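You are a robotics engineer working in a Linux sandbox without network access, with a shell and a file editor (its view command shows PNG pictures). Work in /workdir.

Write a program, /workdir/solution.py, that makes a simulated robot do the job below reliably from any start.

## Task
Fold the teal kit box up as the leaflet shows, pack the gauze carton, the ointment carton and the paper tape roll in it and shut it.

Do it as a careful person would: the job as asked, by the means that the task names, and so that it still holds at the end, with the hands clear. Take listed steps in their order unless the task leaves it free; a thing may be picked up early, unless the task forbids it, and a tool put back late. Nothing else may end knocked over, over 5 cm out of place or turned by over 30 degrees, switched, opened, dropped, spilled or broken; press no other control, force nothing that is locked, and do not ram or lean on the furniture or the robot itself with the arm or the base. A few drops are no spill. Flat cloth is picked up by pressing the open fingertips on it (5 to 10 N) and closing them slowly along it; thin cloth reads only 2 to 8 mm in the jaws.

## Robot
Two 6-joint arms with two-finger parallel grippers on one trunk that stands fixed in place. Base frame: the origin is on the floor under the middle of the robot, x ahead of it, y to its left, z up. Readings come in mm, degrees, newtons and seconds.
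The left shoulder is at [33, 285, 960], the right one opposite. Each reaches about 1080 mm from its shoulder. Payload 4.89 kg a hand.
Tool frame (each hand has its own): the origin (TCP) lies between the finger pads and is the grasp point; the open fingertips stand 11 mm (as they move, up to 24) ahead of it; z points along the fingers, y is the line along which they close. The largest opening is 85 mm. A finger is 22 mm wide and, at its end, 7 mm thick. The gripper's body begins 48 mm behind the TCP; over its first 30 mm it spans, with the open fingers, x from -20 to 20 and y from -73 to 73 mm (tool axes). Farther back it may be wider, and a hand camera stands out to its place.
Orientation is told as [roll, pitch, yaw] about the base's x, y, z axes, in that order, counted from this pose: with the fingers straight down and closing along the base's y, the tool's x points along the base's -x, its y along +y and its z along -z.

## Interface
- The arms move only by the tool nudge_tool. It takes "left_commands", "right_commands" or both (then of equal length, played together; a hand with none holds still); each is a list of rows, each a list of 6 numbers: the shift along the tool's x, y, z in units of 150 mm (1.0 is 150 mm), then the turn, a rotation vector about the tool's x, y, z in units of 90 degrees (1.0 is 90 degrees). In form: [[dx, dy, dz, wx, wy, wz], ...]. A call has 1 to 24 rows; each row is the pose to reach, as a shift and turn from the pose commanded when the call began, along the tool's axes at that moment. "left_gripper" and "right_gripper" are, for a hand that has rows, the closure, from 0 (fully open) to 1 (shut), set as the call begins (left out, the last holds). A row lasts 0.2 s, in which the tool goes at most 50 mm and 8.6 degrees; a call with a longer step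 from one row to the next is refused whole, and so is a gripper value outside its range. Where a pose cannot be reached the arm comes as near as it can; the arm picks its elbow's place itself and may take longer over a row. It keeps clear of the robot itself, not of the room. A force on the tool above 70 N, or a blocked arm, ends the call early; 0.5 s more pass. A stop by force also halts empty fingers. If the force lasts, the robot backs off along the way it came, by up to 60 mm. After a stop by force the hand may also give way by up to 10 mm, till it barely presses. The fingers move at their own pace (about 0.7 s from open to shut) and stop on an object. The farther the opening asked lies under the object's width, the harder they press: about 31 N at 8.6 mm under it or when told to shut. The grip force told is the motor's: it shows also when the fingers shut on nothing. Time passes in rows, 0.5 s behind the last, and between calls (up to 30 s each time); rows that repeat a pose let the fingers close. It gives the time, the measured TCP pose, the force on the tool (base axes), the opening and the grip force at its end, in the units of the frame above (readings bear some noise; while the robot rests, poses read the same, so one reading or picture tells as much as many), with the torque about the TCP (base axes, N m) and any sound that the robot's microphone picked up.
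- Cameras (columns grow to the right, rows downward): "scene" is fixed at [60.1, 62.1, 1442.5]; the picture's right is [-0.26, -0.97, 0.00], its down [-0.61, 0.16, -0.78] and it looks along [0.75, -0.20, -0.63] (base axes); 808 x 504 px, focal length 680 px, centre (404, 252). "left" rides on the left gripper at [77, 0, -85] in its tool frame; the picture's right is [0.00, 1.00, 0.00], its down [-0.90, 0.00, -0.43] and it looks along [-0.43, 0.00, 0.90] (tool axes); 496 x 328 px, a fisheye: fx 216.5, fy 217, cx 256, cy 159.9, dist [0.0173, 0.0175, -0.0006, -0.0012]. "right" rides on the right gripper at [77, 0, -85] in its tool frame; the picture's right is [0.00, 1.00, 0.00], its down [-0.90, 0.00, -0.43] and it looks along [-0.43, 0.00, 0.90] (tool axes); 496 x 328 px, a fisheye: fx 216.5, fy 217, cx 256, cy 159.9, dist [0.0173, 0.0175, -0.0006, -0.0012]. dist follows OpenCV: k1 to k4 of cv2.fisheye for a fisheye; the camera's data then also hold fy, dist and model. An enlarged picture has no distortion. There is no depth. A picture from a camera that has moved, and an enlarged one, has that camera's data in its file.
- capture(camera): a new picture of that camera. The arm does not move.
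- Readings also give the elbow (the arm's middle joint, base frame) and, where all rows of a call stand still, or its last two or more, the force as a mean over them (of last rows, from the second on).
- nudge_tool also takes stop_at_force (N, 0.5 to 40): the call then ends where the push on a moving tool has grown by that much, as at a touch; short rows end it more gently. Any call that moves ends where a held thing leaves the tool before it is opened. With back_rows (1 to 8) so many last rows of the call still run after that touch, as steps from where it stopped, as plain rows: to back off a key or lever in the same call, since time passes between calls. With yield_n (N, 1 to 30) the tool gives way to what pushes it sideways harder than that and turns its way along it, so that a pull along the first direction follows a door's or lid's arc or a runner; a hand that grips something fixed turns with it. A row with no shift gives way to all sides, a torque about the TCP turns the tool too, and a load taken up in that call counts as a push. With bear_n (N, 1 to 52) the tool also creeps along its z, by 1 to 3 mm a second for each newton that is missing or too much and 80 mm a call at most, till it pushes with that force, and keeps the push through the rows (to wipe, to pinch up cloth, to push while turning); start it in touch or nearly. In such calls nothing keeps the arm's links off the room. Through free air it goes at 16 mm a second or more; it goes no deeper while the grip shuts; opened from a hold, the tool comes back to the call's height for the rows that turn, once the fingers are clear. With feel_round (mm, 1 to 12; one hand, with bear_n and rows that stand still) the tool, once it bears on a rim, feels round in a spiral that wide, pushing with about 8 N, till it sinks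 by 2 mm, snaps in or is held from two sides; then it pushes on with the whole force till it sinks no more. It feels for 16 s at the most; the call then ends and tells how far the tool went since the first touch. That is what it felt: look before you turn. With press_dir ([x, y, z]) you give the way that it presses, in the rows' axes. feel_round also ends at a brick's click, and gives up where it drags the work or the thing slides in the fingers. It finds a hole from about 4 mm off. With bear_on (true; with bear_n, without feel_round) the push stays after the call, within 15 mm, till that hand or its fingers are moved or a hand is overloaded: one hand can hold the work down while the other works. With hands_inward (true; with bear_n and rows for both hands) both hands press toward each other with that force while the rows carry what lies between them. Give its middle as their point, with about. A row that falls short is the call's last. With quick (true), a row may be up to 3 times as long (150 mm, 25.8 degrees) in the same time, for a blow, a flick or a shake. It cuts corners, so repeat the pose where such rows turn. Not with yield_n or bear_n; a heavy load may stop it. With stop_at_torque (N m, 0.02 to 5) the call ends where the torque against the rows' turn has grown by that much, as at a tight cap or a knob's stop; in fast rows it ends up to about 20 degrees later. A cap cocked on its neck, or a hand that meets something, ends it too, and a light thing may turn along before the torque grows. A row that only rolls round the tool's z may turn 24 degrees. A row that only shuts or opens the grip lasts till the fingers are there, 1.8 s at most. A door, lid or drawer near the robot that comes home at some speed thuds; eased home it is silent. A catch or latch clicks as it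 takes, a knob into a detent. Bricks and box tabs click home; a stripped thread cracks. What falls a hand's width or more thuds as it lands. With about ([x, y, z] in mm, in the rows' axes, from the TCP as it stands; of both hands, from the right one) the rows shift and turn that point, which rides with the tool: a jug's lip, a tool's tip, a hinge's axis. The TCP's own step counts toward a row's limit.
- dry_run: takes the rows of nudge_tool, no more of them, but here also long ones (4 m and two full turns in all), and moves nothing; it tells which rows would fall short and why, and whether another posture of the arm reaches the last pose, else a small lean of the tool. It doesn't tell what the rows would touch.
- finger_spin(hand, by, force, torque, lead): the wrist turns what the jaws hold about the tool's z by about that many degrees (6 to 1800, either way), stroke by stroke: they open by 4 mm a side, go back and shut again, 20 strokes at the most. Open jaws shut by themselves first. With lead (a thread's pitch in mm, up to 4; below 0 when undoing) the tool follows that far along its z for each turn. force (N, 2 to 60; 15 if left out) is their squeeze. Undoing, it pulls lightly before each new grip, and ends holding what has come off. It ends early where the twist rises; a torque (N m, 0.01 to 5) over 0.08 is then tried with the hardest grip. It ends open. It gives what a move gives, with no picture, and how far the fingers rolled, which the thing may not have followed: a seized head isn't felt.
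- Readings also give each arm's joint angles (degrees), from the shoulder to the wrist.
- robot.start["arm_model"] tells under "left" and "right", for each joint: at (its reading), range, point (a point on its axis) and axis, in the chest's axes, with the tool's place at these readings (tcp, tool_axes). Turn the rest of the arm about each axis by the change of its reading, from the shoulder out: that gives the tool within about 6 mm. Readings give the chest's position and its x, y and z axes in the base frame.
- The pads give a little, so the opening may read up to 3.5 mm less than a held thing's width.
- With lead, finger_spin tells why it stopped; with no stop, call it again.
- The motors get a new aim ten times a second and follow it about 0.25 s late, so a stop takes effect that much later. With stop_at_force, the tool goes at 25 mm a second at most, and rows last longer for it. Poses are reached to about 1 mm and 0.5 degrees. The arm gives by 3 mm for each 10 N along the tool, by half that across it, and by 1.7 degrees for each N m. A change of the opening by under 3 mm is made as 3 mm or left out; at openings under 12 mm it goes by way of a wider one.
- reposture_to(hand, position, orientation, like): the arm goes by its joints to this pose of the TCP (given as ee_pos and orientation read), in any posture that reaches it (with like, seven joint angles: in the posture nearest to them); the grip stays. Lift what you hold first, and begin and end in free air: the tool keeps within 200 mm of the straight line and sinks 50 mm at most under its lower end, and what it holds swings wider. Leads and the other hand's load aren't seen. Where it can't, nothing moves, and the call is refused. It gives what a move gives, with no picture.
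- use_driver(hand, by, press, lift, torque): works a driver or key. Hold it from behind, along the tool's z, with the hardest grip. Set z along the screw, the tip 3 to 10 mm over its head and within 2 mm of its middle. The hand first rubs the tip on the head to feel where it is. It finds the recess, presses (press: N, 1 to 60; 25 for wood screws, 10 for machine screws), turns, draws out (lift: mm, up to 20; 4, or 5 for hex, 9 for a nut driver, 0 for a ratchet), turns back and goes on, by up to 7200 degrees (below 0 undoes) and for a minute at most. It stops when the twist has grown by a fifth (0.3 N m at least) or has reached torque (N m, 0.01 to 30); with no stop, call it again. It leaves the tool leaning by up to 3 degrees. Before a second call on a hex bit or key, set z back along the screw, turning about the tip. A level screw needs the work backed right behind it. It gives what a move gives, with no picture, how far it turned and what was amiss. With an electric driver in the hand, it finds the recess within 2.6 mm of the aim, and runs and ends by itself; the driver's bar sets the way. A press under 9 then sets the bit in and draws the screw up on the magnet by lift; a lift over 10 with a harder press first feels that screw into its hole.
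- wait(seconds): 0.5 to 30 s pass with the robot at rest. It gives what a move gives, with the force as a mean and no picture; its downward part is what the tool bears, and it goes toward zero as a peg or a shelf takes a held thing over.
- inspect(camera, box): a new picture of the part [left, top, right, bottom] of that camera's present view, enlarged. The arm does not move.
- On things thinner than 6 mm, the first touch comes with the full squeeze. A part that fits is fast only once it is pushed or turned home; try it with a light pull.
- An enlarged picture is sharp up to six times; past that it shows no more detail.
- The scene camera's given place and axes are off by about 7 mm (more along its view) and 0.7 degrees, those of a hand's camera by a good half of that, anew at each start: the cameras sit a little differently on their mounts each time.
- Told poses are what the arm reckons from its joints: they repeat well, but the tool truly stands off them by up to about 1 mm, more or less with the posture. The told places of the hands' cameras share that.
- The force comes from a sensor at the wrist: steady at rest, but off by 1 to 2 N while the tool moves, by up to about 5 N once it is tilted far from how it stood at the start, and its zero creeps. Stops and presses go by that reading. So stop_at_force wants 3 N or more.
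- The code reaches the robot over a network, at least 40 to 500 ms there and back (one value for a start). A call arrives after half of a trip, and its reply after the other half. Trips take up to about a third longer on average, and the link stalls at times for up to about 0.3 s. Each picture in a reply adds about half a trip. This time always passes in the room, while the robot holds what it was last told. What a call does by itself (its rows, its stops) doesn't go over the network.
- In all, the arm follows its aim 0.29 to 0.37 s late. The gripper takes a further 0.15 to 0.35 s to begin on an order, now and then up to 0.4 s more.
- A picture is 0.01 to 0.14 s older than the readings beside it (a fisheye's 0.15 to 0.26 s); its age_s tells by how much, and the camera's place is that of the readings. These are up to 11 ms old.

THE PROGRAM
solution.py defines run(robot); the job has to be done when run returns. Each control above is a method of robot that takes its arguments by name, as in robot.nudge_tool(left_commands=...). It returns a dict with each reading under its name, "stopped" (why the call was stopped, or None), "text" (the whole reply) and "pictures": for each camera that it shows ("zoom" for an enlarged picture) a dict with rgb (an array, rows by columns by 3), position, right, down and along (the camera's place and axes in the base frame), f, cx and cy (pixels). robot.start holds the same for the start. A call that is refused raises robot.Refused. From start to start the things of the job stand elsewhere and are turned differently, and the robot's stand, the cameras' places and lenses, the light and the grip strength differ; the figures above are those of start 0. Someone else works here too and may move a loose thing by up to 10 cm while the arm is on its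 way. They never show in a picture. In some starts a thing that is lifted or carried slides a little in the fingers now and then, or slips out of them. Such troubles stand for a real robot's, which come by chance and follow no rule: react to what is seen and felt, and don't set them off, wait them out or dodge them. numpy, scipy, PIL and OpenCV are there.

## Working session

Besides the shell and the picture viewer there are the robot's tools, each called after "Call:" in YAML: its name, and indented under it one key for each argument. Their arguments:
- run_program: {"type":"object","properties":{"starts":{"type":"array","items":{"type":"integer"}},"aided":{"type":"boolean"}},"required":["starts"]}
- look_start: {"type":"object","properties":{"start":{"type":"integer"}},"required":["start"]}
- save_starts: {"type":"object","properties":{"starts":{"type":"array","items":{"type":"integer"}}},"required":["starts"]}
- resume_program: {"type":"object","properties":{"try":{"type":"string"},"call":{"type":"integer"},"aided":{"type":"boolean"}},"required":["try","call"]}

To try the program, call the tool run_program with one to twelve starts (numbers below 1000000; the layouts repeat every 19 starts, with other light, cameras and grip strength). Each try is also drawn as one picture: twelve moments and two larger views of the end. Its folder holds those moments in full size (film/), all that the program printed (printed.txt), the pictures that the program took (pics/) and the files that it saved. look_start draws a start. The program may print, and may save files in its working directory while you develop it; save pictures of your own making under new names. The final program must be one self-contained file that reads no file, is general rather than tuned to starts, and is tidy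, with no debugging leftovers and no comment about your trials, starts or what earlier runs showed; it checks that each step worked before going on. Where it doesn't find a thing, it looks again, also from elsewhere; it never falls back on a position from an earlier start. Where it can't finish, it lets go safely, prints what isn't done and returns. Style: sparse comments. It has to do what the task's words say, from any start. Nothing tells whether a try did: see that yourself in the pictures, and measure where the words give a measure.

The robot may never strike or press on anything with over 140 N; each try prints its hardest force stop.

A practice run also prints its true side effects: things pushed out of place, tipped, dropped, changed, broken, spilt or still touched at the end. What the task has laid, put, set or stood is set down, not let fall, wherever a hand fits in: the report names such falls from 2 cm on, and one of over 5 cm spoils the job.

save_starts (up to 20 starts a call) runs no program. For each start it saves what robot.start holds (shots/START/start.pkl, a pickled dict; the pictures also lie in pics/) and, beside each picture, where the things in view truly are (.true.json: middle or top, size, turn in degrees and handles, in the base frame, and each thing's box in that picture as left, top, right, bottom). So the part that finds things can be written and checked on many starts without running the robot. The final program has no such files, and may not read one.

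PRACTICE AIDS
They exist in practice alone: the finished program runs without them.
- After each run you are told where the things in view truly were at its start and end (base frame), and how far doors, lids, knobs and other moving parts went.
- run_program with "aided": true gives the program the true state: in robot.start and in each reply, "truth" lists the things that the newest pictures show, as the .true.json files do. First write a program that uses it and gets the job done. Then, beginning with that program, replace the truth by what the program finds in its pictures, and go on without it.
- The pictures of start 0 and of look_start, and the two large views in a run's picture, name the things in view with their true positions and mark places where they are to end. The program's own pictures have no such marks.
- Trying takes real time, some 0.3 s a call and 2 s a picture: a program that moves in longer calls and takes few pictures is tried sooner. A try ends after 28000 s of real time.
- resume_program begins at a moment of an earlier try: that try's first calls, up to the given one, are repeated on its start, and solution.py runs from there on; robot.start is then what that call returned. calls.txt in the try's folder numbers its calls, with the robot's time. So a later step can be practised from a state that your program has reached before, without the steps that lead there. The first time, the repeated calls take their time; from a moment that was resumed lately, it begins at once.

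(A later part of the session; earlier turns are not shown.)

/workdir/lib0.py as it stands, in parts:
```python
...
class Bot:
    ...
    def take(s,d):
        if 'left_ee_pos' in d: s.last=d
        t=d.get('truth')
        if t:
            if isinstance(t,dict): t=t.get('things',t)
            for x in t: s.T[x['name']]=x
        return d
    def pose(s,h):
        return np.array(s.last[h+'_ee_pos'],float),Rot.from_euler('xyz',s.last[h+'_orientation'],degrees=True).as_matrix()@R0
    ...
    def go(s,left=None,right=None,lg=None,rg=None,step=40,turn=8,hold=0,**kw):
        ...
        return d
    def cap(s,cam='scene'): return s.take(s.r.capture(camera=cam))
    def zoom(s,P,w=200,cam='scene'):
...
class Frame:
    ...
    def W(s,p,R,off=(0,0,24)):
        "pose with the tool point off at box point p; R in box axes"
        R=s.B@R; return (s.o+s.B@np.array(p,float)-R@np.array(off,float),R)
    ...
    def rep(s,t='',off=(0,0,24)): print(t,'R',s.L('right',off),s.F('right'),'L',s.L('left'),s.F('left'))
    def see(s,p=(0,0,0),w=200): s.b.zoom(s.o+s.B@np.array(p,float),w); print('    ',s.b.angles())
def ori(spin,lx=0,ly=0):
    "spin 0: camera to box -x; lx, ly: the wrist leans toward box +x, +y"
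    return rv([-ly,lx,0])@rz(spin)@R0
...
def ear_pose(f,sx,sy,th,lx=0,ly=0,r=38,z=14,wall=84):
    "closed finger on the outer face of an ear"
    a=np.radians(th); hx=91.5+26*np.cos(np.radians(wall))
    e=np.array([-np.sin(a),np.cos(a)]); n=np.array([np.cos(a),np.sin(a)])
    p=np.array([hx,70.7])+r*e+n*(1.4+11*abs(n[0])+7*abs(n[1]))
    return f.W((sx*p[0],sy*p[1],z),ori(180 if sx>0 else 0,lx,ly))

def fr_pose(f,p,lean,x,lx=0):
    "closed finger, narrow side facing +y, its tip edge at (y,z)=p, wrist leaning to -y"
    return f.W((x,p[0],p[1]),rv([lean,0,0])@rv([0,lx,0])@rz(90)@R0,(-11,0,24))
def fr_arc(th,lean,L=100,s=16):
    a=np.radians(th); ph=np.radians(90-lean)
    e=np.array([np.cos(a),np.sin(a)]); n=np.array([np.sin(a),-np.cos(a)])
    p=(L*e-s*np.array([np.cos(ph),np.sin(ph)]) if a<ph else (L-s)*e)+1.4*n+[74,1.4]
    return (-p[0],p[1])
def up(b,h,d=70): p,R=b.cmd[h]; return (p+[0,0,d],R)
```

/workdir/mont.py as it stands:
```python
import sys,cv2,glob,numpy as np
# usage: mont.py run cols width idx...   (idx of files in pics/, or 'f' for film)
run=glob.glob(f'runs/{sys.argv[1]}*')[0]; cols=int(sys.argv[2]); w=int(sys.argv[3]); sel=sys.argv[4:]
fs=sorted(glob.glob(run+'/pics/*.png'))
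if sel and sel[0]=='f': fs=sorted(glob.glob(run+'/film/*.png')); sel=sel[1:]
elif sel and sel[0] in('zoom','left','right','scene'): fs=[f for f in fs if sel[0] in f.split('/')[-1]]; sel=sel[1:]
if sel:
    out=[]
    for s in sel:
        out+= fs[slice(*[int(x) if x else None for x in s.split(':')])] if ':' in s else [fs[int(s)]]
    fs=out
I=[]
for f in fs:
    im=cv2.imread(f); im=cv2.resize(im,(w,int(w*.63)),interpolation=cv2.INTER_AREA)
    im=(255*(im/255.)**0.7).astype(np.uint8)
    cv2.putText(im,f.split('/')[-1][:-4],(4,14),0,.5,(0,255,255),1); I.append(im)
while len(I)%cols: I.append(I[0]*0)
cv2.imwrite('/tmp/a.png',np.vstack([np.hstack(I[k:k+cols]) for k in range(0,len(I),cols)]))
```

View /tmp/a.png

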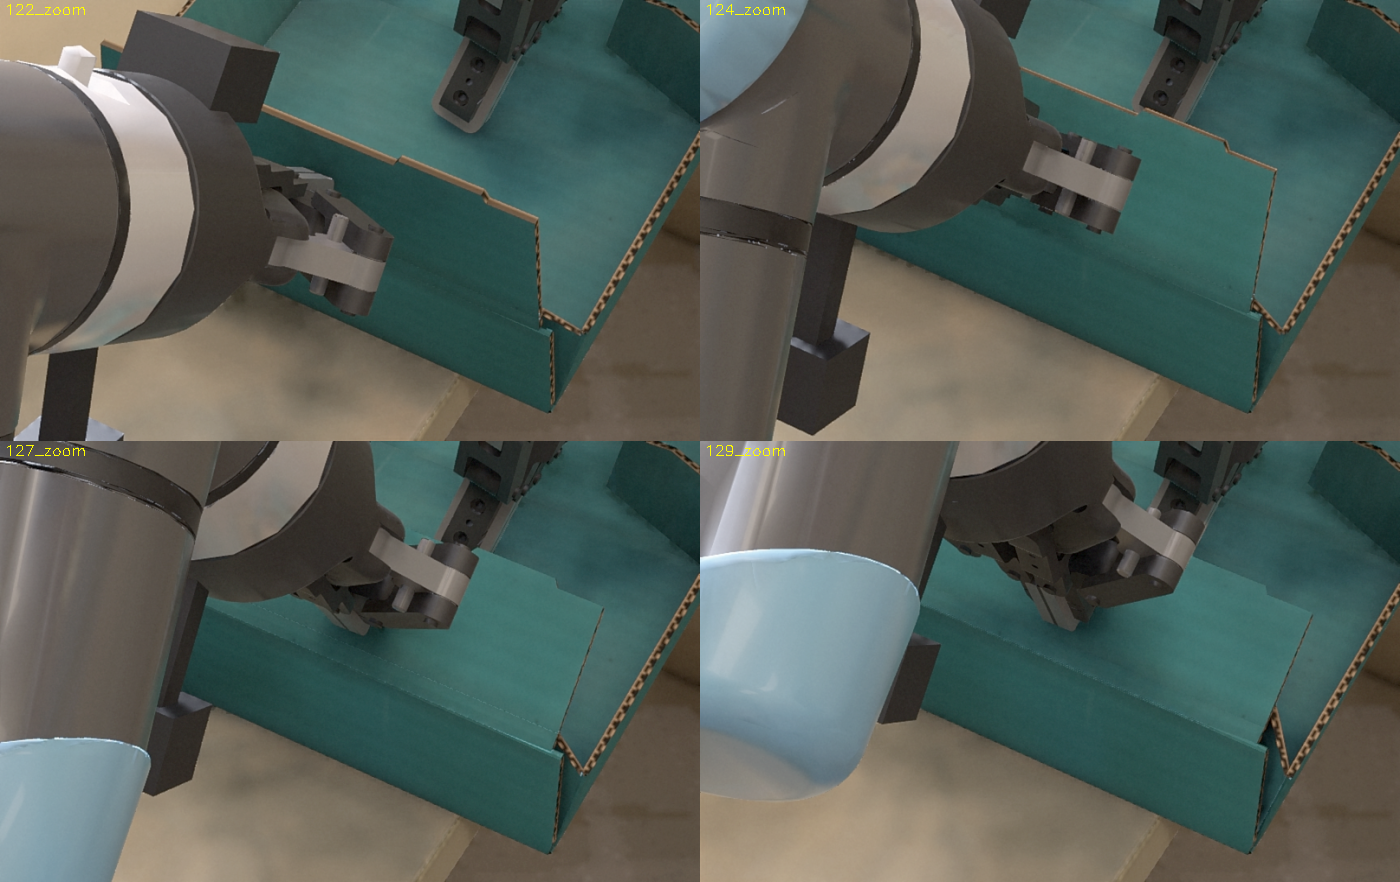

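```bash
cd /workdir; python3 - <<'EOF'
s=open('lib0.py').read()
s=s.replace("    def cap(s,","    def sync(s):\n        for h in s.cmd: s.cmd[h]=s.pose(h)\n    def cap(s,")
open('lib0.py','w').write(s)
EOF
grep -n "" runs/019_start0/calls.txt | sed -n '57,90p' | tr '\n' ';'
cat > exp/e5.py <<'EOF'
def run(robot):
    b=Bot(robot); f=Frame(b,(658,-90),-132)
    b.go(right=up(b,'right',70),left=up(b,'left',20),hold=2); b.sync()
    RL=ori(0,-10,-30)
    b.go(left=f.W((0,-30,20),RL)); b.go(left=f.W((0,-30,2),RL))
    for sx in (1,-1):
        P=lambda t,**k: f.W(f.B.T@(ear_pose(f,sx,1,t,wall=89,**k)[0]-f.o)-[0,0,24],ori(180,0,15))
        b.go(right=P(-50,z=80)); b.go(right=P(-50))
        b.go(right=[P(t) for t in range(-40,161,10)])
        b.go(right=[P(t) for t in range(140,49,-15)])
        b.go(right=up(b,'right',70))
    RR=ori(180,15,25)
    b.go(left=up(b,'left',80))
    b.go(left=f.W((20,-110,90),ori(180,0,-15)),right=f.W((0,30,90),RR))
    b.go(right=f.W((0,30,15),RR)); b.go(right=f.W((0,30,-1),RR)); f.rep('hold')
    for sx in (1,-1):
        P=lambda t,**k: f.W(f.B.T@(ear_pose(f,sx,-1,t,wall=89,**k)[0]-f.o)-[0,0,24],ori(180,0,-12))
        b.go(left=P(-50,z=80)); b.go(left=P(-50))
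        b.go(left=[P(t) for t in list(range(-40,151,10))+[154]]); f.see(); b.take(robot.wait(seconds=10))
        b.go(left=[P(t) for t in range(140,60,-15)]); f.see()
        b.go(left=up(b,'left',70))
    b.go(left=fr_pose(f,(-200,70),45,80))
    b.go(left=fr_pose(f,(-200,-16),45,80))
    b.go(left=fr_pose(f,fr_arc(-3,45),45,80),step=10); f.rep('under')
    b.go(left=[fr_pose(f,fr_arc(t,45),45,80) for t in range(0,46,5)]); f.rep('45')
    b.go(left=[fr_pose(f,fr_arc(t,45,L=100-(t-45)*1),45,80-(t-45)*1.77) for t in range(45,91,5)]); f.rep('90'); f.see((0,-60,20),130)
    def S(t): f.rep(t); f.see((0,-60,30),130)
    def P(be,r=36):
        a=np.radians(be); e=np.array([np.sin(a),np.cos(a)]); n=np.array([-np.cos(a),np.sin(a)])
        h=np.array([-74,49.4])+7*np.array([np.sin(min(a,1.57)),np.cos(min(a,1.57))])
        return fr_pose(f,h+r*e+1.4*n,float(np.interp(be,[0,90],[45,20])),0)
    b.go(left=P(0),step=10); S('up')
    c=0
    for be in (30,60,90):
        b.go(left=[P(t) for t in np.linspace(c,be,7)]); S(be); c=be
EOF
cat lib0.py exp/e5.py > solution.py
```

```text
57:57 213.3 s nudge_tool;58:58 214.7 s nudge_tool;59:59 215.7 s nudge_tool;60:60 217.7 s nudge_tool;61:61 218.9 s nudge_tool;62:62 223.7 s nudge_tool;63:63 223.8 s capture;64:64 224.0 s inspect;65:65 226.2 s nudge_tool;66:66 226.3 s inspect;67:67 227.6 s nudge_tool;68:68 230.5 s nudge_tool;69:69 231.7 s nudge_tool;70:70 236.5 s nudge_tool;71:71 236.6 s inspect;72:72 238.9 s nudge_tool;73:73 239.0 s inspect;74:74 240.2 s nudge_tool;75:75 241.4 s nudge_tool;76:76 247.7 s nudge_tool;77:77 248.9 s nudge_tool;78:78 249.9 s nudge_tool;79:79 252.2 s nudge_tool;80:80 253.4 s nudge_tool;81:81 258.0 s nudge_tool;82:82 258.1 s inspect;83:83 260.2 s nudge_tool;84:84 260.3 s inspect;85:85 261.7 s nudge_tool;86:86 264.4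 s nudge_tool;87:87 265.6 s nudge_tool;88:88 270.4 s nudge_tool;89:89 270.5 s inspect;90:90 272.8 s nudge_tool;
```

Call:
resume_program:
  try: "018_start0"
  call: 56
  aided: true

```text
start 0: the program ran to its end; ended at 316 s after 48 calls; force stops 0; side effects: w kit is still touched; w kit inner is still touched; picture: runs/020_start0/film.png
truly, at the start (base frame, mm): teal kit box middle [728.0, -20.0, 741.0], turned -131.0 degrees; gauze carton middle [924.0, -357.0, 751.0], turned -38.0 degrees; teal kit box inside top [730.0, -21.0, 743.0], turned -131.0 degrees; ointment carton middle [1105.0, -297.0, 750.0], turned 153.0 degrees; paper tape roll middle [734.0, 243.0, 749.0], turned -72.0 degrees; teal kit box inner wall middle [613.0, 79.0, 741.0], turned to 0.0 degrees (shut 90.0, open 0.0); teal kit box left front ear middle [728.0, 132.0, 741.0], turned to -0.0 degrees (shut 90.0, open 0.0); teal kit box wall top middle [633.0, 62.0, 741.0], turned to -0.0 degrees (shut 90.0, open 0.0); teal kit box front wall middle [654.0, 44.0, 741.0], turned to -0.0 degrees (shut 90.0, open 0.0); teal kit box right back ear middle [727.0, -172.0, 741.0], turned to 0.0 degrees (shut 90.0, open 0.0); teal kit box right lid wing middle [807.0, -227.0, 741.0], turned to 0.0 degrees (shut 90.0, open 0.0); teal kit box left side middle [804.0, 67.0, 741.0], turned to 0.0 degrees (shut 90.0, open 0.0); teal kit box right side middle [653.0, -108.0, 741.0], turned to 0.0 degrees (shut 90.0, open 0.0); teal kit box right front ear middle [577.0, -43.0, 741.0], turned to -0.0 degrees (shut 90.0, open 0.0); teal kit box back wall middle [803.0, -84.0, 741.0], turned to -0.0 degrees (shut 90.0, open 0.0); teal kit box lid middle [873.0, -145.0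, 741.0], turned to 0.0 degrees (shut 90.0, open 0.0)
truly, at the end (base frame, mm): teal kit box middle [658.0, -91.0, 741.0], turned -132.0 degrees; gauze carton middle [924.0, -357.0, 751.0], turned -38.0 degrees; teal kit box inside top [659.0, -92.0, 743.0], turned -132.0 degrees; ointment carton middle [1105.0, -297.0, 750.0], turned 153.0 degrees; teal kit box inner wall middle [626.0, -62.0, 792.0], turned to 29.3 degrees (shut 90.0, open 0.0); teal kit box wall top middle [606.0, -44.0, 791.0], turned to 60.7 degrees (shut 90.0, open 0.0); teal kit box front wall middle [603.0, -42.0, 766.0], turned to 91.4 degrees (shut 90.0, open 0.0); teal kit box back wall middle [732.0, -156.0, 741.0], turned to 0.0 degrees (shut 90.0, open 0.0); teal kit box right back ear middle [670.0, -191.0, 768.0], turned to 80.3 degrees (shut 90.0, open 0.0); teal kit box left back ear middle [759.0, -90.0, 768.0], turned to 81.0 degrees (shut 90.0, open 0.0); teal kit box left front ear middle [653.0, 2.0, 768.0], turned to 100.7 degrees (shut 90.0, open 0.0); teal kit box right front ear middle [568.0, -98.0, 768.0], turned to 107.0 degrees (shut 90.0, open 0.0); teal kit box right side middle [596.0, -161.0, 766.0], turned to 85.1 degrees (shut 90.0, open 0.0); teal kit box left side middle [720.0, -20.0, 766.0], turned to 84.3 degrees (shut 90.0, open 0.0); teal kit box lid middle [801.0, -217.0, 741.0], turned to -0.0 degrees (shut 90.0, open 0.0); teal kit box right lid wing middle [734.0, -298.0, 742.0], turned to 0.0 degrees (shut 90.0, open 0.0)
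truly, parts that move: teal kit box inner wall turns from 90 (shut) to 0 (open) degrees: 0 at the start, 0 to 29.3 on the way, 29.3 at the end; teal kit box left front ear turns from 90 (shut) to 0 (open) degrees: -0 at the start, -13.1 to 152.9 on the way, 100.7 at the end; teal kit box wall top turns from 90 (shut) to 0 (open) degrees: -0 at the start, -0 to 60.7 on the way, 60.7 at the end; teal kit box front wall turns from 90 (shut) to 0 (open) degrees: -0 at the start, -0 to 91.5 on the way, 91.4 at the end; teal kit box right back ear turns from 90 (shut) to 0 (open) degrees: 0 at the start, -25.7 to 157.1 on the way, 80.3 at the end; teal kit box right lid wing turns from 90 (shut) to 0 (open) degrees: 0 at the start, 0 to 0 on the way, 0 at the end; teal kit box left side turns from 90 (shut) to 0 (open) degrees: 0 at the start, 0 to 87.4 on the way, 84.3 at the end; teal kit box right side turns from 90 (shut) to 0 (open) degrees: 0 at the start, 0 to 90.5 on the way, 85.1 at the end
  off left 9.3 0.6 []
hold R [ 0.3 29.6  6.3] [ 4.9 -4.2 19. ] L [  20.3 -109.8   90.3] [ 0.2 -0.2 -0.3]
     lbe=81 lfe=-13 ls=83 rbe=80 rfe=150 rs=86 box [657.0, -90.0, 741.0] -132.0 t0
     lbe=81 lfe=-13 ls=83 rbe=80 rfe=89 rs=86 box [657.0, -90.0, 741.0] -132.0 t0
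     lbe=81 lfe=153 ls=84 rbe=80 rfe=89 rs=86 box [657.0, -90.0, 741.0] -132.0 t0
     lbe=81 lfe=91 ls=84 rbe=80 rfe=89 rs=86 box [658.0, -90.0, 741.0] -132.0 t0
under R [-1.  30.6  6.2] [ 1.4 -1.8 18. ] L [  80.  -170.1  -24. ] [ 0.  -1.1 -0.4]
45 R [-1.1 30.7  6.2] [ 1.7 -1.7 18. ] L [  79.9 -142.1   52.2] [-1.2 -2.2 -2.4]
90 R [-1.  30.8  6.3] [ 1.  -1.  17.7] L [  0.3 -83.3  33.4] [ 1.5 -4.   0. ]
     fw=90 iw=1 lbe=81 lfe=91 ls=84 rbe=80 rfe=90 rs=86 wt=1 box [658.0, -90.0, 741.0] -132.0 t0
up R [-1.  30.9  6.3] [ 1.1 -0.9 17.5] L [  0.1 -82.8  84.7] [-0.2 -1.4 -0.7]
     fw=88 iw=2 lbe=81 lfe=91 ls=84 rbe=80 rfe=89 rs=86 wt=3 box [658.0, -90.0, 741.0] -132.0 t0
30 R [-1.  31.   6.3] [ 1.  -0.8 17.8] L [  0.4 -63.1  81.4] [ 0.3 -4.2  0.8]
     fw=91 iw=12 lbe=81 lfe=98 ls=83 rbe=80 rfe=103 rs=85 wt=16 box [658.0, -90.0, 741.0] -132.0 t0
60 R [-1.  31.   6.3] [ 0.9 -0.7 17.8] L [  0.2 -47.   68.9] [-1.  -2.9  3.3]
     fw=91 iw=13 lbe=81 lfe=100 ls=83 rbe=80 rfe=106 rs=85 wt=45 box [658.0, -91.0, 741.0] -132.0 t0
90 R [-1.  31.1  6.3] [ 0.2  0.3 16.8] L [  0.1 -41.3  57.4] [ 0.6 -9.  19.4]
     fw=91 iw=29 lbe=81 lfe=101 ls=84 rbe=80 rfe=107 rs=85 wt=60 box [658.0, -91.0, 741.0] -132.0 t0
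```

```bash
cd /workdir; tail -16 runs/020_start0/calls.txt | tr '\n' ';'
cat > exp/e6.py <<'EOF'
def run(robot):
    b=Bot(robot); f=Frame(b,(658,-90),-132)
    b.take(robot.wait(seconds=5))
    b.go(left=fr_pose(f,(-135,60),30,0),hold=2); b.cmd['left']=b.pose('left'); f.see((0,-60,30),130)
    def G(y,z,lean,w=40,off=None): return f.W((0,y,z),ori(180,0,-lean),off or (0,0,21))
    R=ori(180,0,0); sg=np.sign(R[1,1])
    def Pt(p,lean): return G(p[0],p[1],lean,off=(0,sg*27,21))
    def S(t): f.rep(t,(0,0,24)); print('   w',b.last['left_grip_width'],b.last['left_grip_force'],[l for l in b.last['text'].split('\n') if 'sound' in l or 'click' in l]); f.see((0,-60,30),130)
    b.go(left=Pt((-140,45),35),lg=1-40/85)
    path=[Pt((-74-1.4-r*np.cos(np.radians(t)),1.4+r*np.sin(np.radians(t))),35) for t,r in zip(range(45,91,9),np.linspace(70,90,6))]
    b.go(left=path); S('up')
    def P(be,r=34):
        a=np.radians(be); e=np.array([np.sin(a),np.cos(a)]); n=np.array([-np.cos(a),np.sin(a)])
        h=np.array([-74,49.4])+7*np.array([np.sin(a*.7),np.cos(a*.7)])
        return Pt(h+r*e+1.4*n,float(np.interp(be,[0,80],[35,0])))
    b.go(left=[P(t) for t in range(0,81,8)]); S(80)
    for z in (48,40,30,20,8):
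        b.go(left=G(-58.5,z,0),step=4); S(z)
    for w in (28,18,0):
        b.go(left=G(-58.5-(40-max(w,10))*0.41,7,0),lg=1-w/85,step=2,hold=3); S(w)
    b.take(robot.wait(seconds=2))
    b.go(left=G(-68,7,0),lg=1-30/85,hold=3); b.go(left=G(-68,90,0)); S('off')
EOF
cat lib0.py exp/e6.py > solution.py
```

```text
89 293.1 s inspect;90 294.4 s nudge_tool;91 297.8 s nudge_tool;92 299.2 s nudge_tool;93 300.8 s nudge_tool;94 303.6 s nudge_tool;95 306.4 s nudge_tool;96 306.5 s inspect;97 308.6 s nudge_tool;98 308.7 s inspect;99 310.9 s nudge_tool;100 311.1 s inspect;101 313.3 s nudge_tool;102 313.4 s inspect;103 315.7 s nudge_tool;104 315.8 s inspect;
```

Call:
resume_program:
  try: "020_start0"
  call: 96
  aided: true

```text
start 0: the program ran to its end; ended at 345 s after 30 calls; force stops 0; side effects: w kit is still touched; picture: runs/021_start0/film.png
truly, at the start (base frame, mm): teal kit box middle [728.0, -20.0, 741.0], turned -131.0 degrees; gauze carton middle [924.0, -357.0, 751.0], turned -38.0 degrees; teal kit box inside top [730.0, -21.0, 743.0], turned -131.0 degrees; ointment carton middle [1105.0, -297.0, 750.0], turned 153.0 degrees; paper tape roll middle [734.0, 243.0, 749.0], turned -72.0 degrees; teal kit box inner wall middle [613.0, 79.0, 741.0], turned to 0.0 degrees (shut 90.0, open 0.0); teal kit box left front ear middle [728.0, 132.0, 741.0], turned to -0.0 degrees (shut 90.0, open 0.0); teal kit box wall top middle [633.0, 62.0, 741.0], turned to -0.0 degrees (shut 90.0, open 0.0); teal kit box front wall middle [654.0, 44.0, 741.0], turned to -0.0 degrees (shut 90.0, open 0.0); teal kit box right back ear middle [727.0, -172.0, 741.0], turned to 0.0 degrees (shut 90.0, open 0.0); teal kit box right lid wing middle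 [807.0, -227.0, 741.0], turned to 0.0 degrees (shut 90.0, open 0.0); teal kit box left side middle [804.0, 67.0, 741.0], turned to 0.0 degrees (shut 90.0, open 0.0); teal kit box right side middle [653.0, -108.0, 741.0], turned to 0.0 degrees (shut 90.0, open 0.0); teal kit box right front ear middle [577.0, -43.0, 741.0], turned to -0.0 degrees (shut 90.0, open 0.0); teal kit box back wall middle [803.0, -84.0, 741.0], turned to -0.0 degrees (shut 90.0, open 0.0); teal kit box lid middle [873.0, -145.0, 741.0], turned to 0.0 degrees (shut 90.0, open 0.0)
truly, at the end (base frame, mm): teal kit box middle [657.0, -90.0, 741.0], turned -132.0 degrees; gauze carton middle [924.0, -357.0, 751.0], turned -38.0 degrees; teal kit box inside top [658.0, -91.0, 743.0], turned -132.0 degrees; ointment carton middle [1105.0, -297.0, 750.0], turned 153.0 degrees; teal kit box wall top middle [604.0, -43.0, 790.0], turned to 77.7 degrees (shut 90.0, open 0.0); teal kit box back wall middle [731.0, -155.0, 741.0], turned to 0.0 degrees (shut 90.0, open 0.0); teal kit box right back ear middle [671.0, -188.0, 765.0], turned to 80.2 degrees (shut 90.0, open 0.0); teal kit box left back ear middle [757.0, -91.0, 766.0], turned to 80.9 degrees (shut 90.0, open 0.0); teal kit box inner wall middle [607.0, -45.0, 767.0], turned to 101.3 degrees (shut 90.0, open 0.0); teal kit box front wall middle [602.0, -40.0, 766.0], turned to 89.6 degrees (shut 90.0, open 0.0); teal kit box right side middle [597.0, -158.0, 766.0], turned to 91.2 degrees (shut 90.0, open 0.0); teal kit box left front ear middle [646.0, 4.0, 766.0], turned to 89.6 degrees (shut 90.0, open 0.0); teal kit box right front ear middle [563.0, -89.0, 765.0], turned to 89.6 degrees (shut 90.0, open 0.0); teal kit box left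 side middle [718.0, -21.0, 766.0], turned to 89.0 degrees (shut 90.0, open 0.0); teal kit box lid middle [800.0, -217.0, 741.0], turned to -0.0 degrees (shut 90.0, open 0.0); teal kit box right lid wing middle [732.0, -297.0, 742.0], turned to 0.0 degrees (shut 90.0, open 0.0)
truly, parts that move: teal kit box inner wall turns from 90 (shut) to 0 (open) degrees: 0 at the start, 0 to 109.1 on the way, 101.3 at the end; teal kit box left front ear turns from 90 (shut) to 0 (open) degrees: -0 at the start, -13.1 to 152.9 on the way, 89.6 at the end; teal kit box wall top turns from 90 (shut) to 0 (open) degrees: -0 at the start, -0 to 98.9 on the way, 77.7 at the end; teal kit box front wall turns from 90 (shut) to 0 (open) degrees: -0 at the start, -0 to 90.9 on the way, 89.6 at the end; teal kit box right back ear turns from 90 (shut) to 0 (open) degrees: 0 at the start, -25.7 to 157.1 on the way, 80.2 at the end; teal kit box right lid wing turns from 90 (shut) to 0 (open) degrees: 0 at the start, 0 to 0 on the way, 0 at the end; teal kit box left side turns from 90 (shut) to 0 (open) degrees: 0 at the start, 0 to 91.2 on the way, 89 at the end; teal kit box right side turns from 90 (shut) to 0 (open) degrees: 0 at the start, 0 to 91.2 on the way, 91.2 at the end
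     fw=50 iw=1 lbe=81 lfe=91 ls=84 rbe=80 rfe=89 rs=86 wt=1 box [658.0, -90.0, 741.0] -132.0 t0
up R [-1.1 31.1  6.4] [ 1.  -1.1 18.1] L [ -0.1 -96.2  73.2] [-0.  -2.2 -0.8]
   w 39.4 0.0 []
     fw=88 iw=3 lbe=81 lfe=91 ls=84 rbe=80 rfe=89 rs=86 wt=3 box [658.0, -90.0, 741.0] -132.0 t0
80 R [-1.1 31.1  6.4] [ 0.7 -0.7 17.8] L [ -0.8 -61.6  60.4] [-0.1  0.   5.3]
   w 40.8 0.5 []
     fw=91 iw=13 lbe=81 lfe=97 ls=84 rbe=80 rfe=97 rs=85 wt=58 box [658.0, -90.0, 741.0] -132.0 t0
48 R [-1.1 31.1  6.4] [ 1.1 -0.9 17.9] L [ -0.8 -58.1  47.9] [-0.1  0.2  5.4]
   w 41.1 0.7 []
     fw=91 iw=13 lbe=81 lfe=98 ls=88 rbe=80 rfe=98 rs=88 wt=79 box [658.0, -90.0, 741.0] -132.0 t0
40 R [-1.1 31.1  6.4] [ 1.  -0.8 17.8] L [ -0.7 -58.   40.3] [-1.3  1.   5.3]
   w 41.1 1.1 []
     fw=91 iw=12 lbe=81 lfe=96 ls=91 rbe=80 rfe=96 rs=91 wt=93 box [658.0, -90.0, 741.0] -132.0 t0
30 R [-1.1 31.1  6.4] [ 0.8 -0.9 17.6] L [ -0.4 -56.9  31.6] [0.9 2.4 7.4]
   w 42.2 2.0 []
     fw=91 iw=20 lbe=81 lfe=94 ls=91 rbe=80 rfe=94 rs=91 wt=99 box [658.0, -90.0, 741.0] -132.0 t0
20 R [-1.1 31.1  6.4] [ 1.  -1.  17.7] L [ -0.4 -57.1  21.3] [-0.2  3.6  6.1]
   w 43.2 2.7 []
     fw=91 iw=40 lbe=81 lfe=92 ls=91 rbe=80 rfe=92 rs=91 wt=99 box [658.0, -90.0, 741.0] -132.0 t0
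8 R [-1.2 31.   6.4] [ 0.9 -1.1 18.1] L [ -0.8 -56.6   8.7] [0.  3.  4.7]
   w 43.5 2.2 []
     fw=90 iw=56 lbe=81 lfe=92 ls=91 rbe=80 rfe=91 rs=91 wt=98 box [658.0, -90.0, 741.0] -132.0 t0
  stopped: stopped in row 5 (left hand): the held thing left the tool; the comman
28 R [-1.1 30.6  7.5] [ 1.4 -2.4  2.9] L [  0.2 -63.4   4.7] [0.4 3.4 3.2]
   w 28.6 1.9 []
     fw=90 iw=59 lbe=81 lfe=90 ls=91 rbe=80 rfe=90 rs=91 wt=98 box [657.0, -90.0, 741.0] -132.0 t0
18 R [-1.2 30.4  7.5] [ 1.  -2.7  3.1] L [  0.1 -66.7   5.2] [-0.4  3.7  4.6]
   w 22.4 13.0 []
     fw=89 iw=79 lbe=81 lfe=90 ls=89 rbe=80 rfe=90 rs=91 wt=86 box [656.0, -89.0, 741.0] -132.0 t0
0 R [-0.7 31.5  7.4] [1.2 0.  3. ] L [  0.2 -71.8   5. ] [ 0.9 -2.3  6.1]
   w 9.2 19.7 []
     fw=90 iw=109 lbe=81 lfe=90 ls=89 rbe=80 rfe=90 rs=91 wt=71 box [657.0, -90.0, 741.0] -132.0 t0
off R [-0.9 31.5  7.4] [1.1 0.2 3.2] L [  0.6 -68.5  86.6] [ 0.4  0.4 -0.2]
   w 30.3 0.1 []
     fw=90 iw=101 lbe=81 lfe=90 ls=89 rbe=80 rfe=90 rs=91 wt=78 box [657.0, -90.0, 741.0] -132.0 t0
```

```bash
cd /workdir; tail -1 runs/021_start0/calls.txt; python3 mont.py 021 3 600 zoom -9:
```

```text
126 344.9 s inspect
```

View /tmp/a.png

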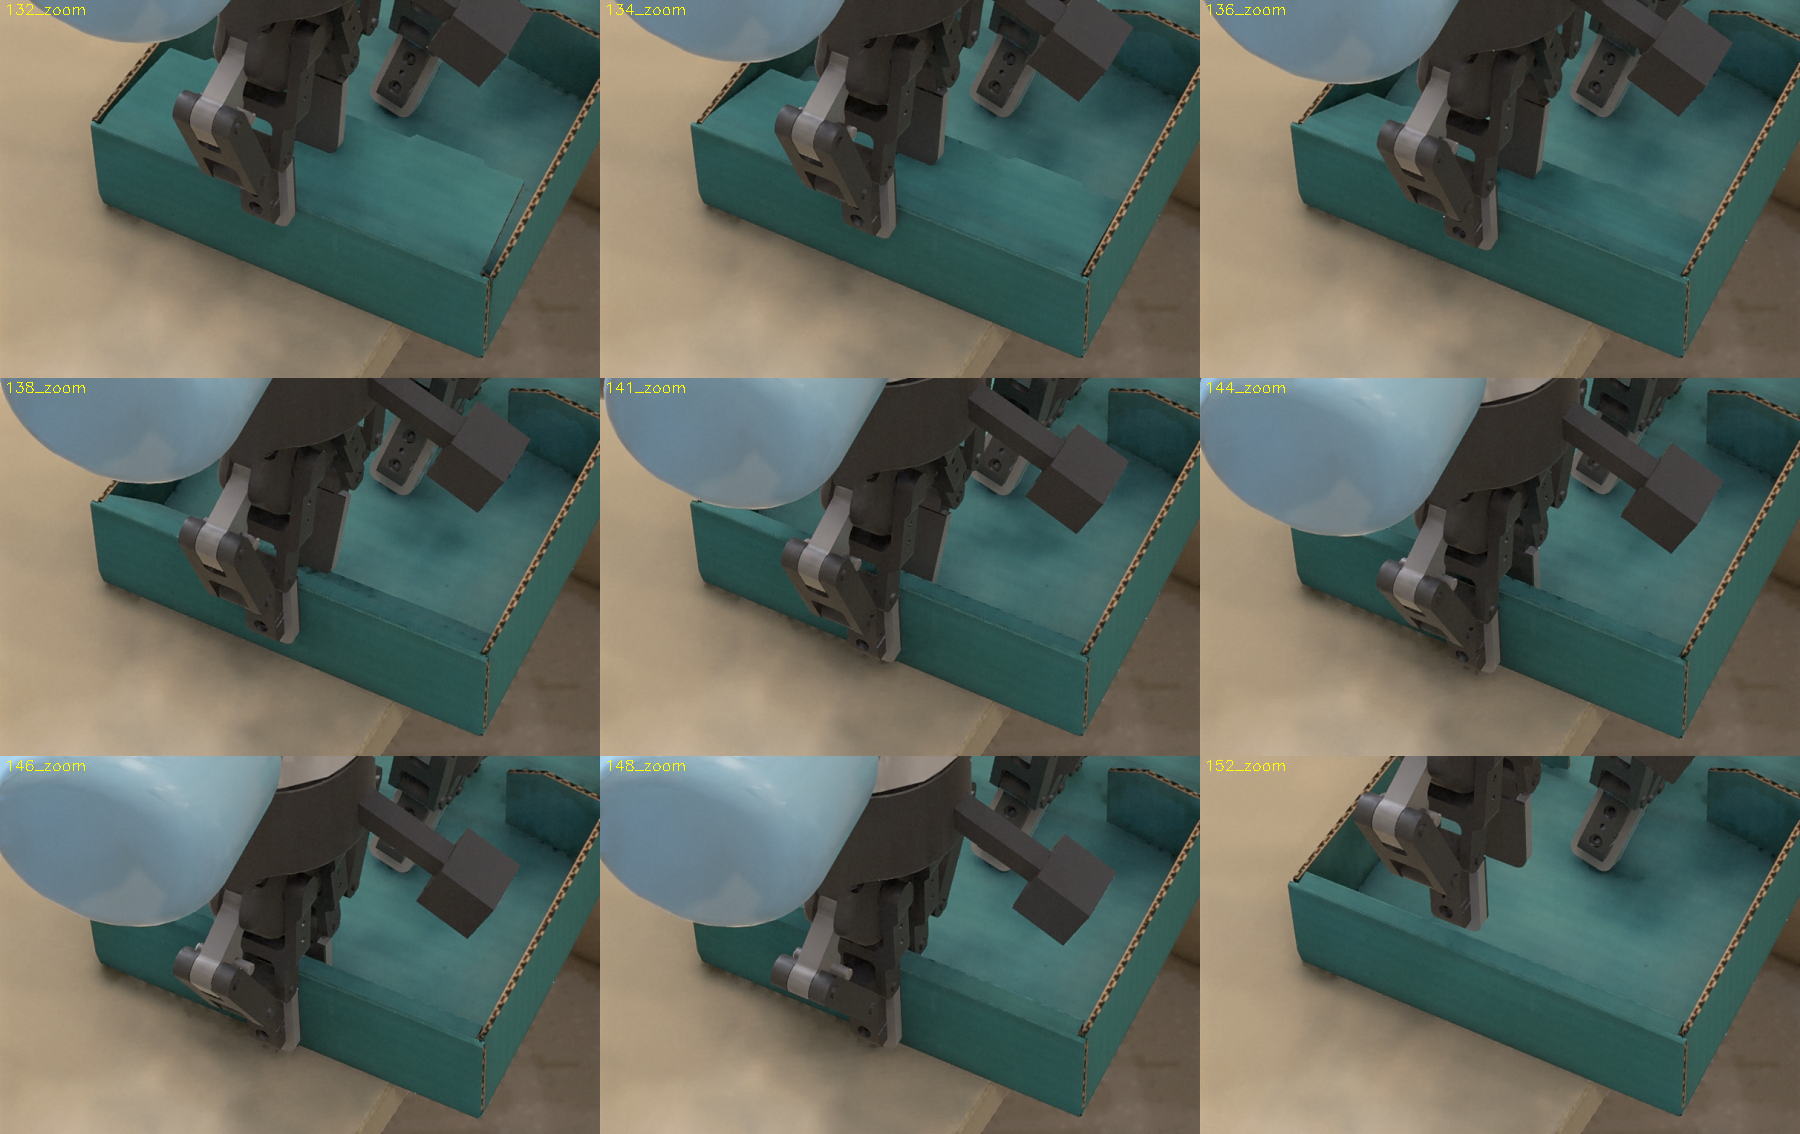

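```bash
cd /workdir
python3 - <<'EOF'
s=open('lib0.py').read()
s=s.replace("        t=d.get('truth')\n","        for l in d.get('text','').split('\\n'):\n            if any(w in l.lower() for w in ('sound','click','thud','heard')): print('  >>',l[:100])\n        t=d.get('truth')\n")
s+='''
def lift_pose(f,sy,th,r=36,L=60,depth=18,xe=91.5,spin=0):
    a=np.radians(th); e=np.array([np.cos(a),np.sin(a)]); n=np.array([np.sin(a),-np.cos(a)])
    c=np.array([74,1.4])+r*e+n*(1.4+7*abs(np.sin(a))+11/np.sin(np.radians(L))*abs(np.cos(a)))
    return f.W((xe,sy*c[0],c[1]),ori(spin,L),(0,0,24-depth))
'''
open('lib0.py','w').write(s)
EOF
cat > exp/e7.py <<'EOF'
def run(robot):
    b=Bot(robot); f=Frame(b,(657,-90),-132)
    def S(t,p=(0,80,30),w=200): f.rep(t); f.see(p,w)
    b.go(right=up(b,'right',90),lg=1,hold=3); b.sync()
    b.go(left=f.W((0,-70,60),ori(180,0,0)),right=f.W((150,110,90),ori(180,40)))
    b.go(left=f.W((0,-70,44),ori(180,0,0)),step=3,hold=2); S('top',(0,-60,30),130)
    b.go(left=f.W((0,-70,80),ori(180,0,0))); S('rel',(0,-60,30),130)
    RL=ori(180,-10,-20)
    P=lambda t,**k: lift_pose(f,1,t,spin=180,**k)
    b.go(left=f.W((0,-10,80),RL),right=P(-12,depth=-40))
    b.go(left=f.W((0,-10,15),RL),right=P(-12))
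    b.go(left=f.W((0,-10,-1),RL)); S('under')
    b.go(right=[P(t) for t in range(-5,91,5)]); S('90')
    b.go(right=[P(t) for t in range(80,29,-10)]); S('back')
    b.go(right=P(30,depth=-70))
    def Q(th,r=130,off=0):
        a=np.radians(th); return f.W((20,74+r*np.cos(a)-(1.4+off)*np.sin(a),1.4+r*np.sin(a)+(1.4+off)*np.cos(a)),ori(180,20,0),(0,7,24))
    b.go(right=f.W((190,130,150),ori(180,30)))
    b.go(right=Q(65,130,10))
    b.go(right=[Q(t) for t in range(55,24,-5)]); S('25')
    b.go(right=Q(60)); S('rel')
    b.go(right=[Q(t) for t in range(45,-1,-5)],hold=2); S('0')
    b.go(right=Q(45)); S('rel')
    b.go(right=[Q(t) for t in range(20,-1,-5)],hold=2); b.take(robot.wait(seconds=10))
    b.go(right=Q(35)); S('rel')
EOF
cat lib0.py exp/e7.py > solution.py
```

```text
(no output)
```

Call:
resume_program:
  try: "021_start0"
  call: 126
  aided: true

```text
start 0: the program ran to its end; ended at 392 s after 30 calls; force stops 0; side effects: w kit roll is still touched; picture: runs/022_start0/film.png
truly, at the start (base frame, mm): teal kit box middle [728.0, -20.0, 741.0], turned -131.0 degrees; gauze carton middle [924.0, -357.0, 751.0], turned -38.0 degrees; teal kit box inside top [730.0, -21.0, 743.0], turned -131.0 degrees; ointment carton middle [1105.0, -297.0, 750.0], turned 153.0 degrees; paper tape roll middle [734.0, 243.0, 749.0], turned -72.0 degrees; teal kit box inner wall middle [613.0, 79.0, 741.0], turned to 0.0 degrees (shut 90.0, open 0.0); teal kit box left front ear middle [728.0, 132.0, 741.0], turned to -0.0 degrees (shut 90.0, open 0.0); teal kit box wall top middle [633.0, 62.0, 741.0], turned to -0.0 degrees (shut 90.0, open 0.0); teal kit box front wall middle [654.0, 44.0, 741.0], turned to -0.0 degrees (shut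 90.0, open 0.0); teal kit box right back ear middle [727.0, -172.0, 741.0], turned to 0.0 degrees (shut 90.0, open 0.0); teal kit box right lid wing middle [807.0, -227.0, 741.0], turned to 0.0 degrees (shut 90.0, open 0.0); teal kit box left side middle [804.0, 67.0, 741.0], turned to 0.0 degrees (shut 90.0, open 0.0); teal kit box right side middle [653.0, -108.0, 741.0], turned to 0.0 degrees (shut 90.0, open 0.0); teal kit box right front ear middle [577.0, -43.0, 741.0], turned to -0.0 degrees (shut 90.0, open 0.0); teal kit box back wall middle [803.0, -84.0, 741.0], turned to -0.0 degrees (shut 90.0, open 0.0); teal kit box lid middle [873.0, -145.0, 741.0], turned to 0.0 degrees (shut 90.0, open 0.0)
truly, at the end (base frame, mm): teal kit box middle [654.0, -87.0, 742.0], turned -134.0 degrees; gauze carton middle [924.0, -357.0, 751.0], turned -38.0 degrees; teal kit box inside top [655.0, -88.0, 743.0], turned -134.0 degrees; ointment carton middle [1105.0, -297.0, 750.0], turned 153.0 degrees; paper tape roll middle [734.0, 243.0, 749.0], turned -72.0 degrees; teal kit box inner wall middle [606.0, -40.0, 766.0], turned to 90.9 degrees (shut 90.0, open 0.0); teal kit box front wall middle [601.0, -35.0, 766.0], turned to 89.4 degrees (shut 90.0, open 0.0); teal kit box wall top middle [603.0, -37.0, 790.0], turned to 88.3 degrees (shut 90.0, open 0.0); teal kit box left side middle [718.0, -21.0, 766.0], turned to 89.1 degrees (shut 90.0, open 0.0); teal kit box lid middle [791.0, -220.0, 747.0], turned to -0.2 degrees (shut 90.0, open 0.0); teal kit box right side middle [590.0, -153.0, 766.0], turned to 89.1 degrees (shut 90.0, open 0.0); teal kit box left back ear middle [753.0, -92.0, 766.0], turned to 81.0 degrees (shut 90.0, open 0.0); teal kit box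 right back ear middle [663.0, -186.0, 766.0], turned to 80.3 degrees (shut 90.0, open 0.0); teal kit box back wall middle [724.0, -155.0, 743.0], turned to 2.9 degrees (shut 90.0, open 0.0); teal kit box right lid wing middle [720.0, -298.0, 747.0], turned to 0.0 degrees (shut 90.0, open 0.0); teal kit box lid flap middle [855.0, -281.0, 752.0], turned to 0.8 degrees (shut 90.0, open 0.0)
truly, parts that move: teal kit box inner wall turns from 90 (shut) to 0 (open) degrees: 0 at the start, 0 to 109.1 on the way, 90.9 at the end; teal kit box left front ear turns from 90 (shut) to 0 (open) degrees: -0 at the start, -0 to 98 on the way, 89.6 at the end; teal kit box wall top turns from 90 (shut) to 0 (open) degrees: -0 at the start, -0 to 98.9 on the way, 88.3 at the end; teal kit box front wall turns from 90 (shut) to 0 (open) degrees: -0 at the start, -0 to 90.9 on the way, 89.4 at the end; teal kit box right back ear turns from 90 (shut) to 0 (open) degrees: 0 at the start, 0 to 89.3 on the way, 80.3 at the end; teal kit box right lid wing turns from 90 (shut) to 0 (open) degrees: 0 at the start, 0 to 0 on the way, 0 at the end; teal kit box left side turns from 90 (shut) to 0 (open) degrees: 0 at the start, 0 to 91.2 on the way, 89.1 at the end; teal kit box right side turns from 90 (shut) to 0 (open) degrees: 0 at the start, 0 to 91.2 on the way, 89.1 at the end
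  >> heard: click, click
top R [149.8 109.8  90.2] [ 2.8 -0.7  0.3] L [ -0.1 -68.7  51.3] [ 2.2 -0.4 16.2]
     fw=90 iw=95 lbe=81 lfe=90 ls=89 rbe=80 rfe=90 rs=91 wt=84 box [657.0, -90.0, 741.0] -132.0 t0
rel R [149.7 110.   90. ] [ 3.  -0.7  0.3] L [ -0.5 -70.4  80. ] [0.4 0.8 0.3]
     fw=89 iw=95 lbe=81 lfe=90 ls=89 rbe=80 rfe=90 rs=91 wt=84 box [657.0, -90.0, 742.0] -132.0 t0
under R [ 75.9 105.4 -29.7] [ 4.6 -0.9  0.7] L [-0.7 -9.7  9.2] [ 1.  -0.1 20.2]
     fw=90 iw=87 lbe=81 lfe=90 ls=89 rbe=80 rfe=90 rs=91 wt=92 box [657.0, -90.0, 742.0] -132.0 t0
90 R [75.5 83.7 29.9] [ 5.2  3.1 -1.3] L [ -1.1 -10.2   7.7] [-1.6 -3.  17.9]
     bw=86 fw=89 iw=92 lbe=81 lfe=90 ls=89 lid=1 rbe=89 rfe=90 rs=89 wt=87 box [654.0, -87.0, 744.0] -134.0 t2
back R [ 75.6 113.1  -2.8] [ 4.3 -0.4  0.4] L [-1.2 -9.   7.3] [-0.7  2.2 16.6]
     bw=33 fw=89 iw=92 lbe=81 lfe=90 ls=89 rbe=84 rfe=90 rs=89 wt=87 box [654.0, -87.0, 742.0] -134.0 t0
25 R [ 19.5 198.   58.3] [ 1.3 -0.3  0.4] L [-1.1 -8.9  7.1] [-1.1  2.9 16. ]
     bw=22 fw=89 iw=92 lbe=81 lfe=90 ls=89 lid=-1 rbe=81 rfe=90 rs=89 wt=88 box [654.0, -87.0, 742.0] -134.0 t0
rel R [ 20.1 144.6 115.3] [ 1.5 -0.2  0.1] L [-1.1 -9.1  7.1] [-0.9  2.6 15.7]
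     bw=22 fw=89 iw=92 lbe=81 lfe=90 ls=89 lid=-1 rbe=81 rfe=90 rs=89 wt=88 box [654.0, -87.0, 742.0] -134.0 t0
0 R [ 20.  210.9   7.2] [ 2.8 -1.9  8.6] L [-1.1 -8.9  7.1] [-0.7  3.5 15.5]
     fw=89 iw=91 lbe=81 lfe=90 ls=89 lf=1 rbe=80 rfe=90 rs=89 wt=88 box [654.0, -87.0, 742.0] -134.0 t0
rel R [ 20.4 171.5  93.9] [ 1.5 -0.1  0.2] L [-1.  -9.2  7.1] [-0.8  2.5 15.5]
     bw=6 fw=89 iw=91 lbe=81 lfe=90 ls=89 lid=-1 lf=1 rbe=80 rfe=90 rs=89 wt=88 box [654.0, -87.0, 742.0] -134.0 t0
rel R [ 19.8 186.5  77.3] [ 1.3 -0.6 -0.1] L [-1.  -8.9  7. ] [-1.2  2.8 16.1]
     bw=3 fw=89 iw=91 lbe=81 lfe=90 ls=89 lf=1 rbe=80 rfe=90 rs=89 wt=88 box [654.0, -87.0, 742.0] -134.0 t0
```

```bash
cd /workdir; tail -1 runs/022_start0/calls.txt; python3 mont.py 022 3 600 zoom -9:
```

```text
156 391.8 s inspect
```

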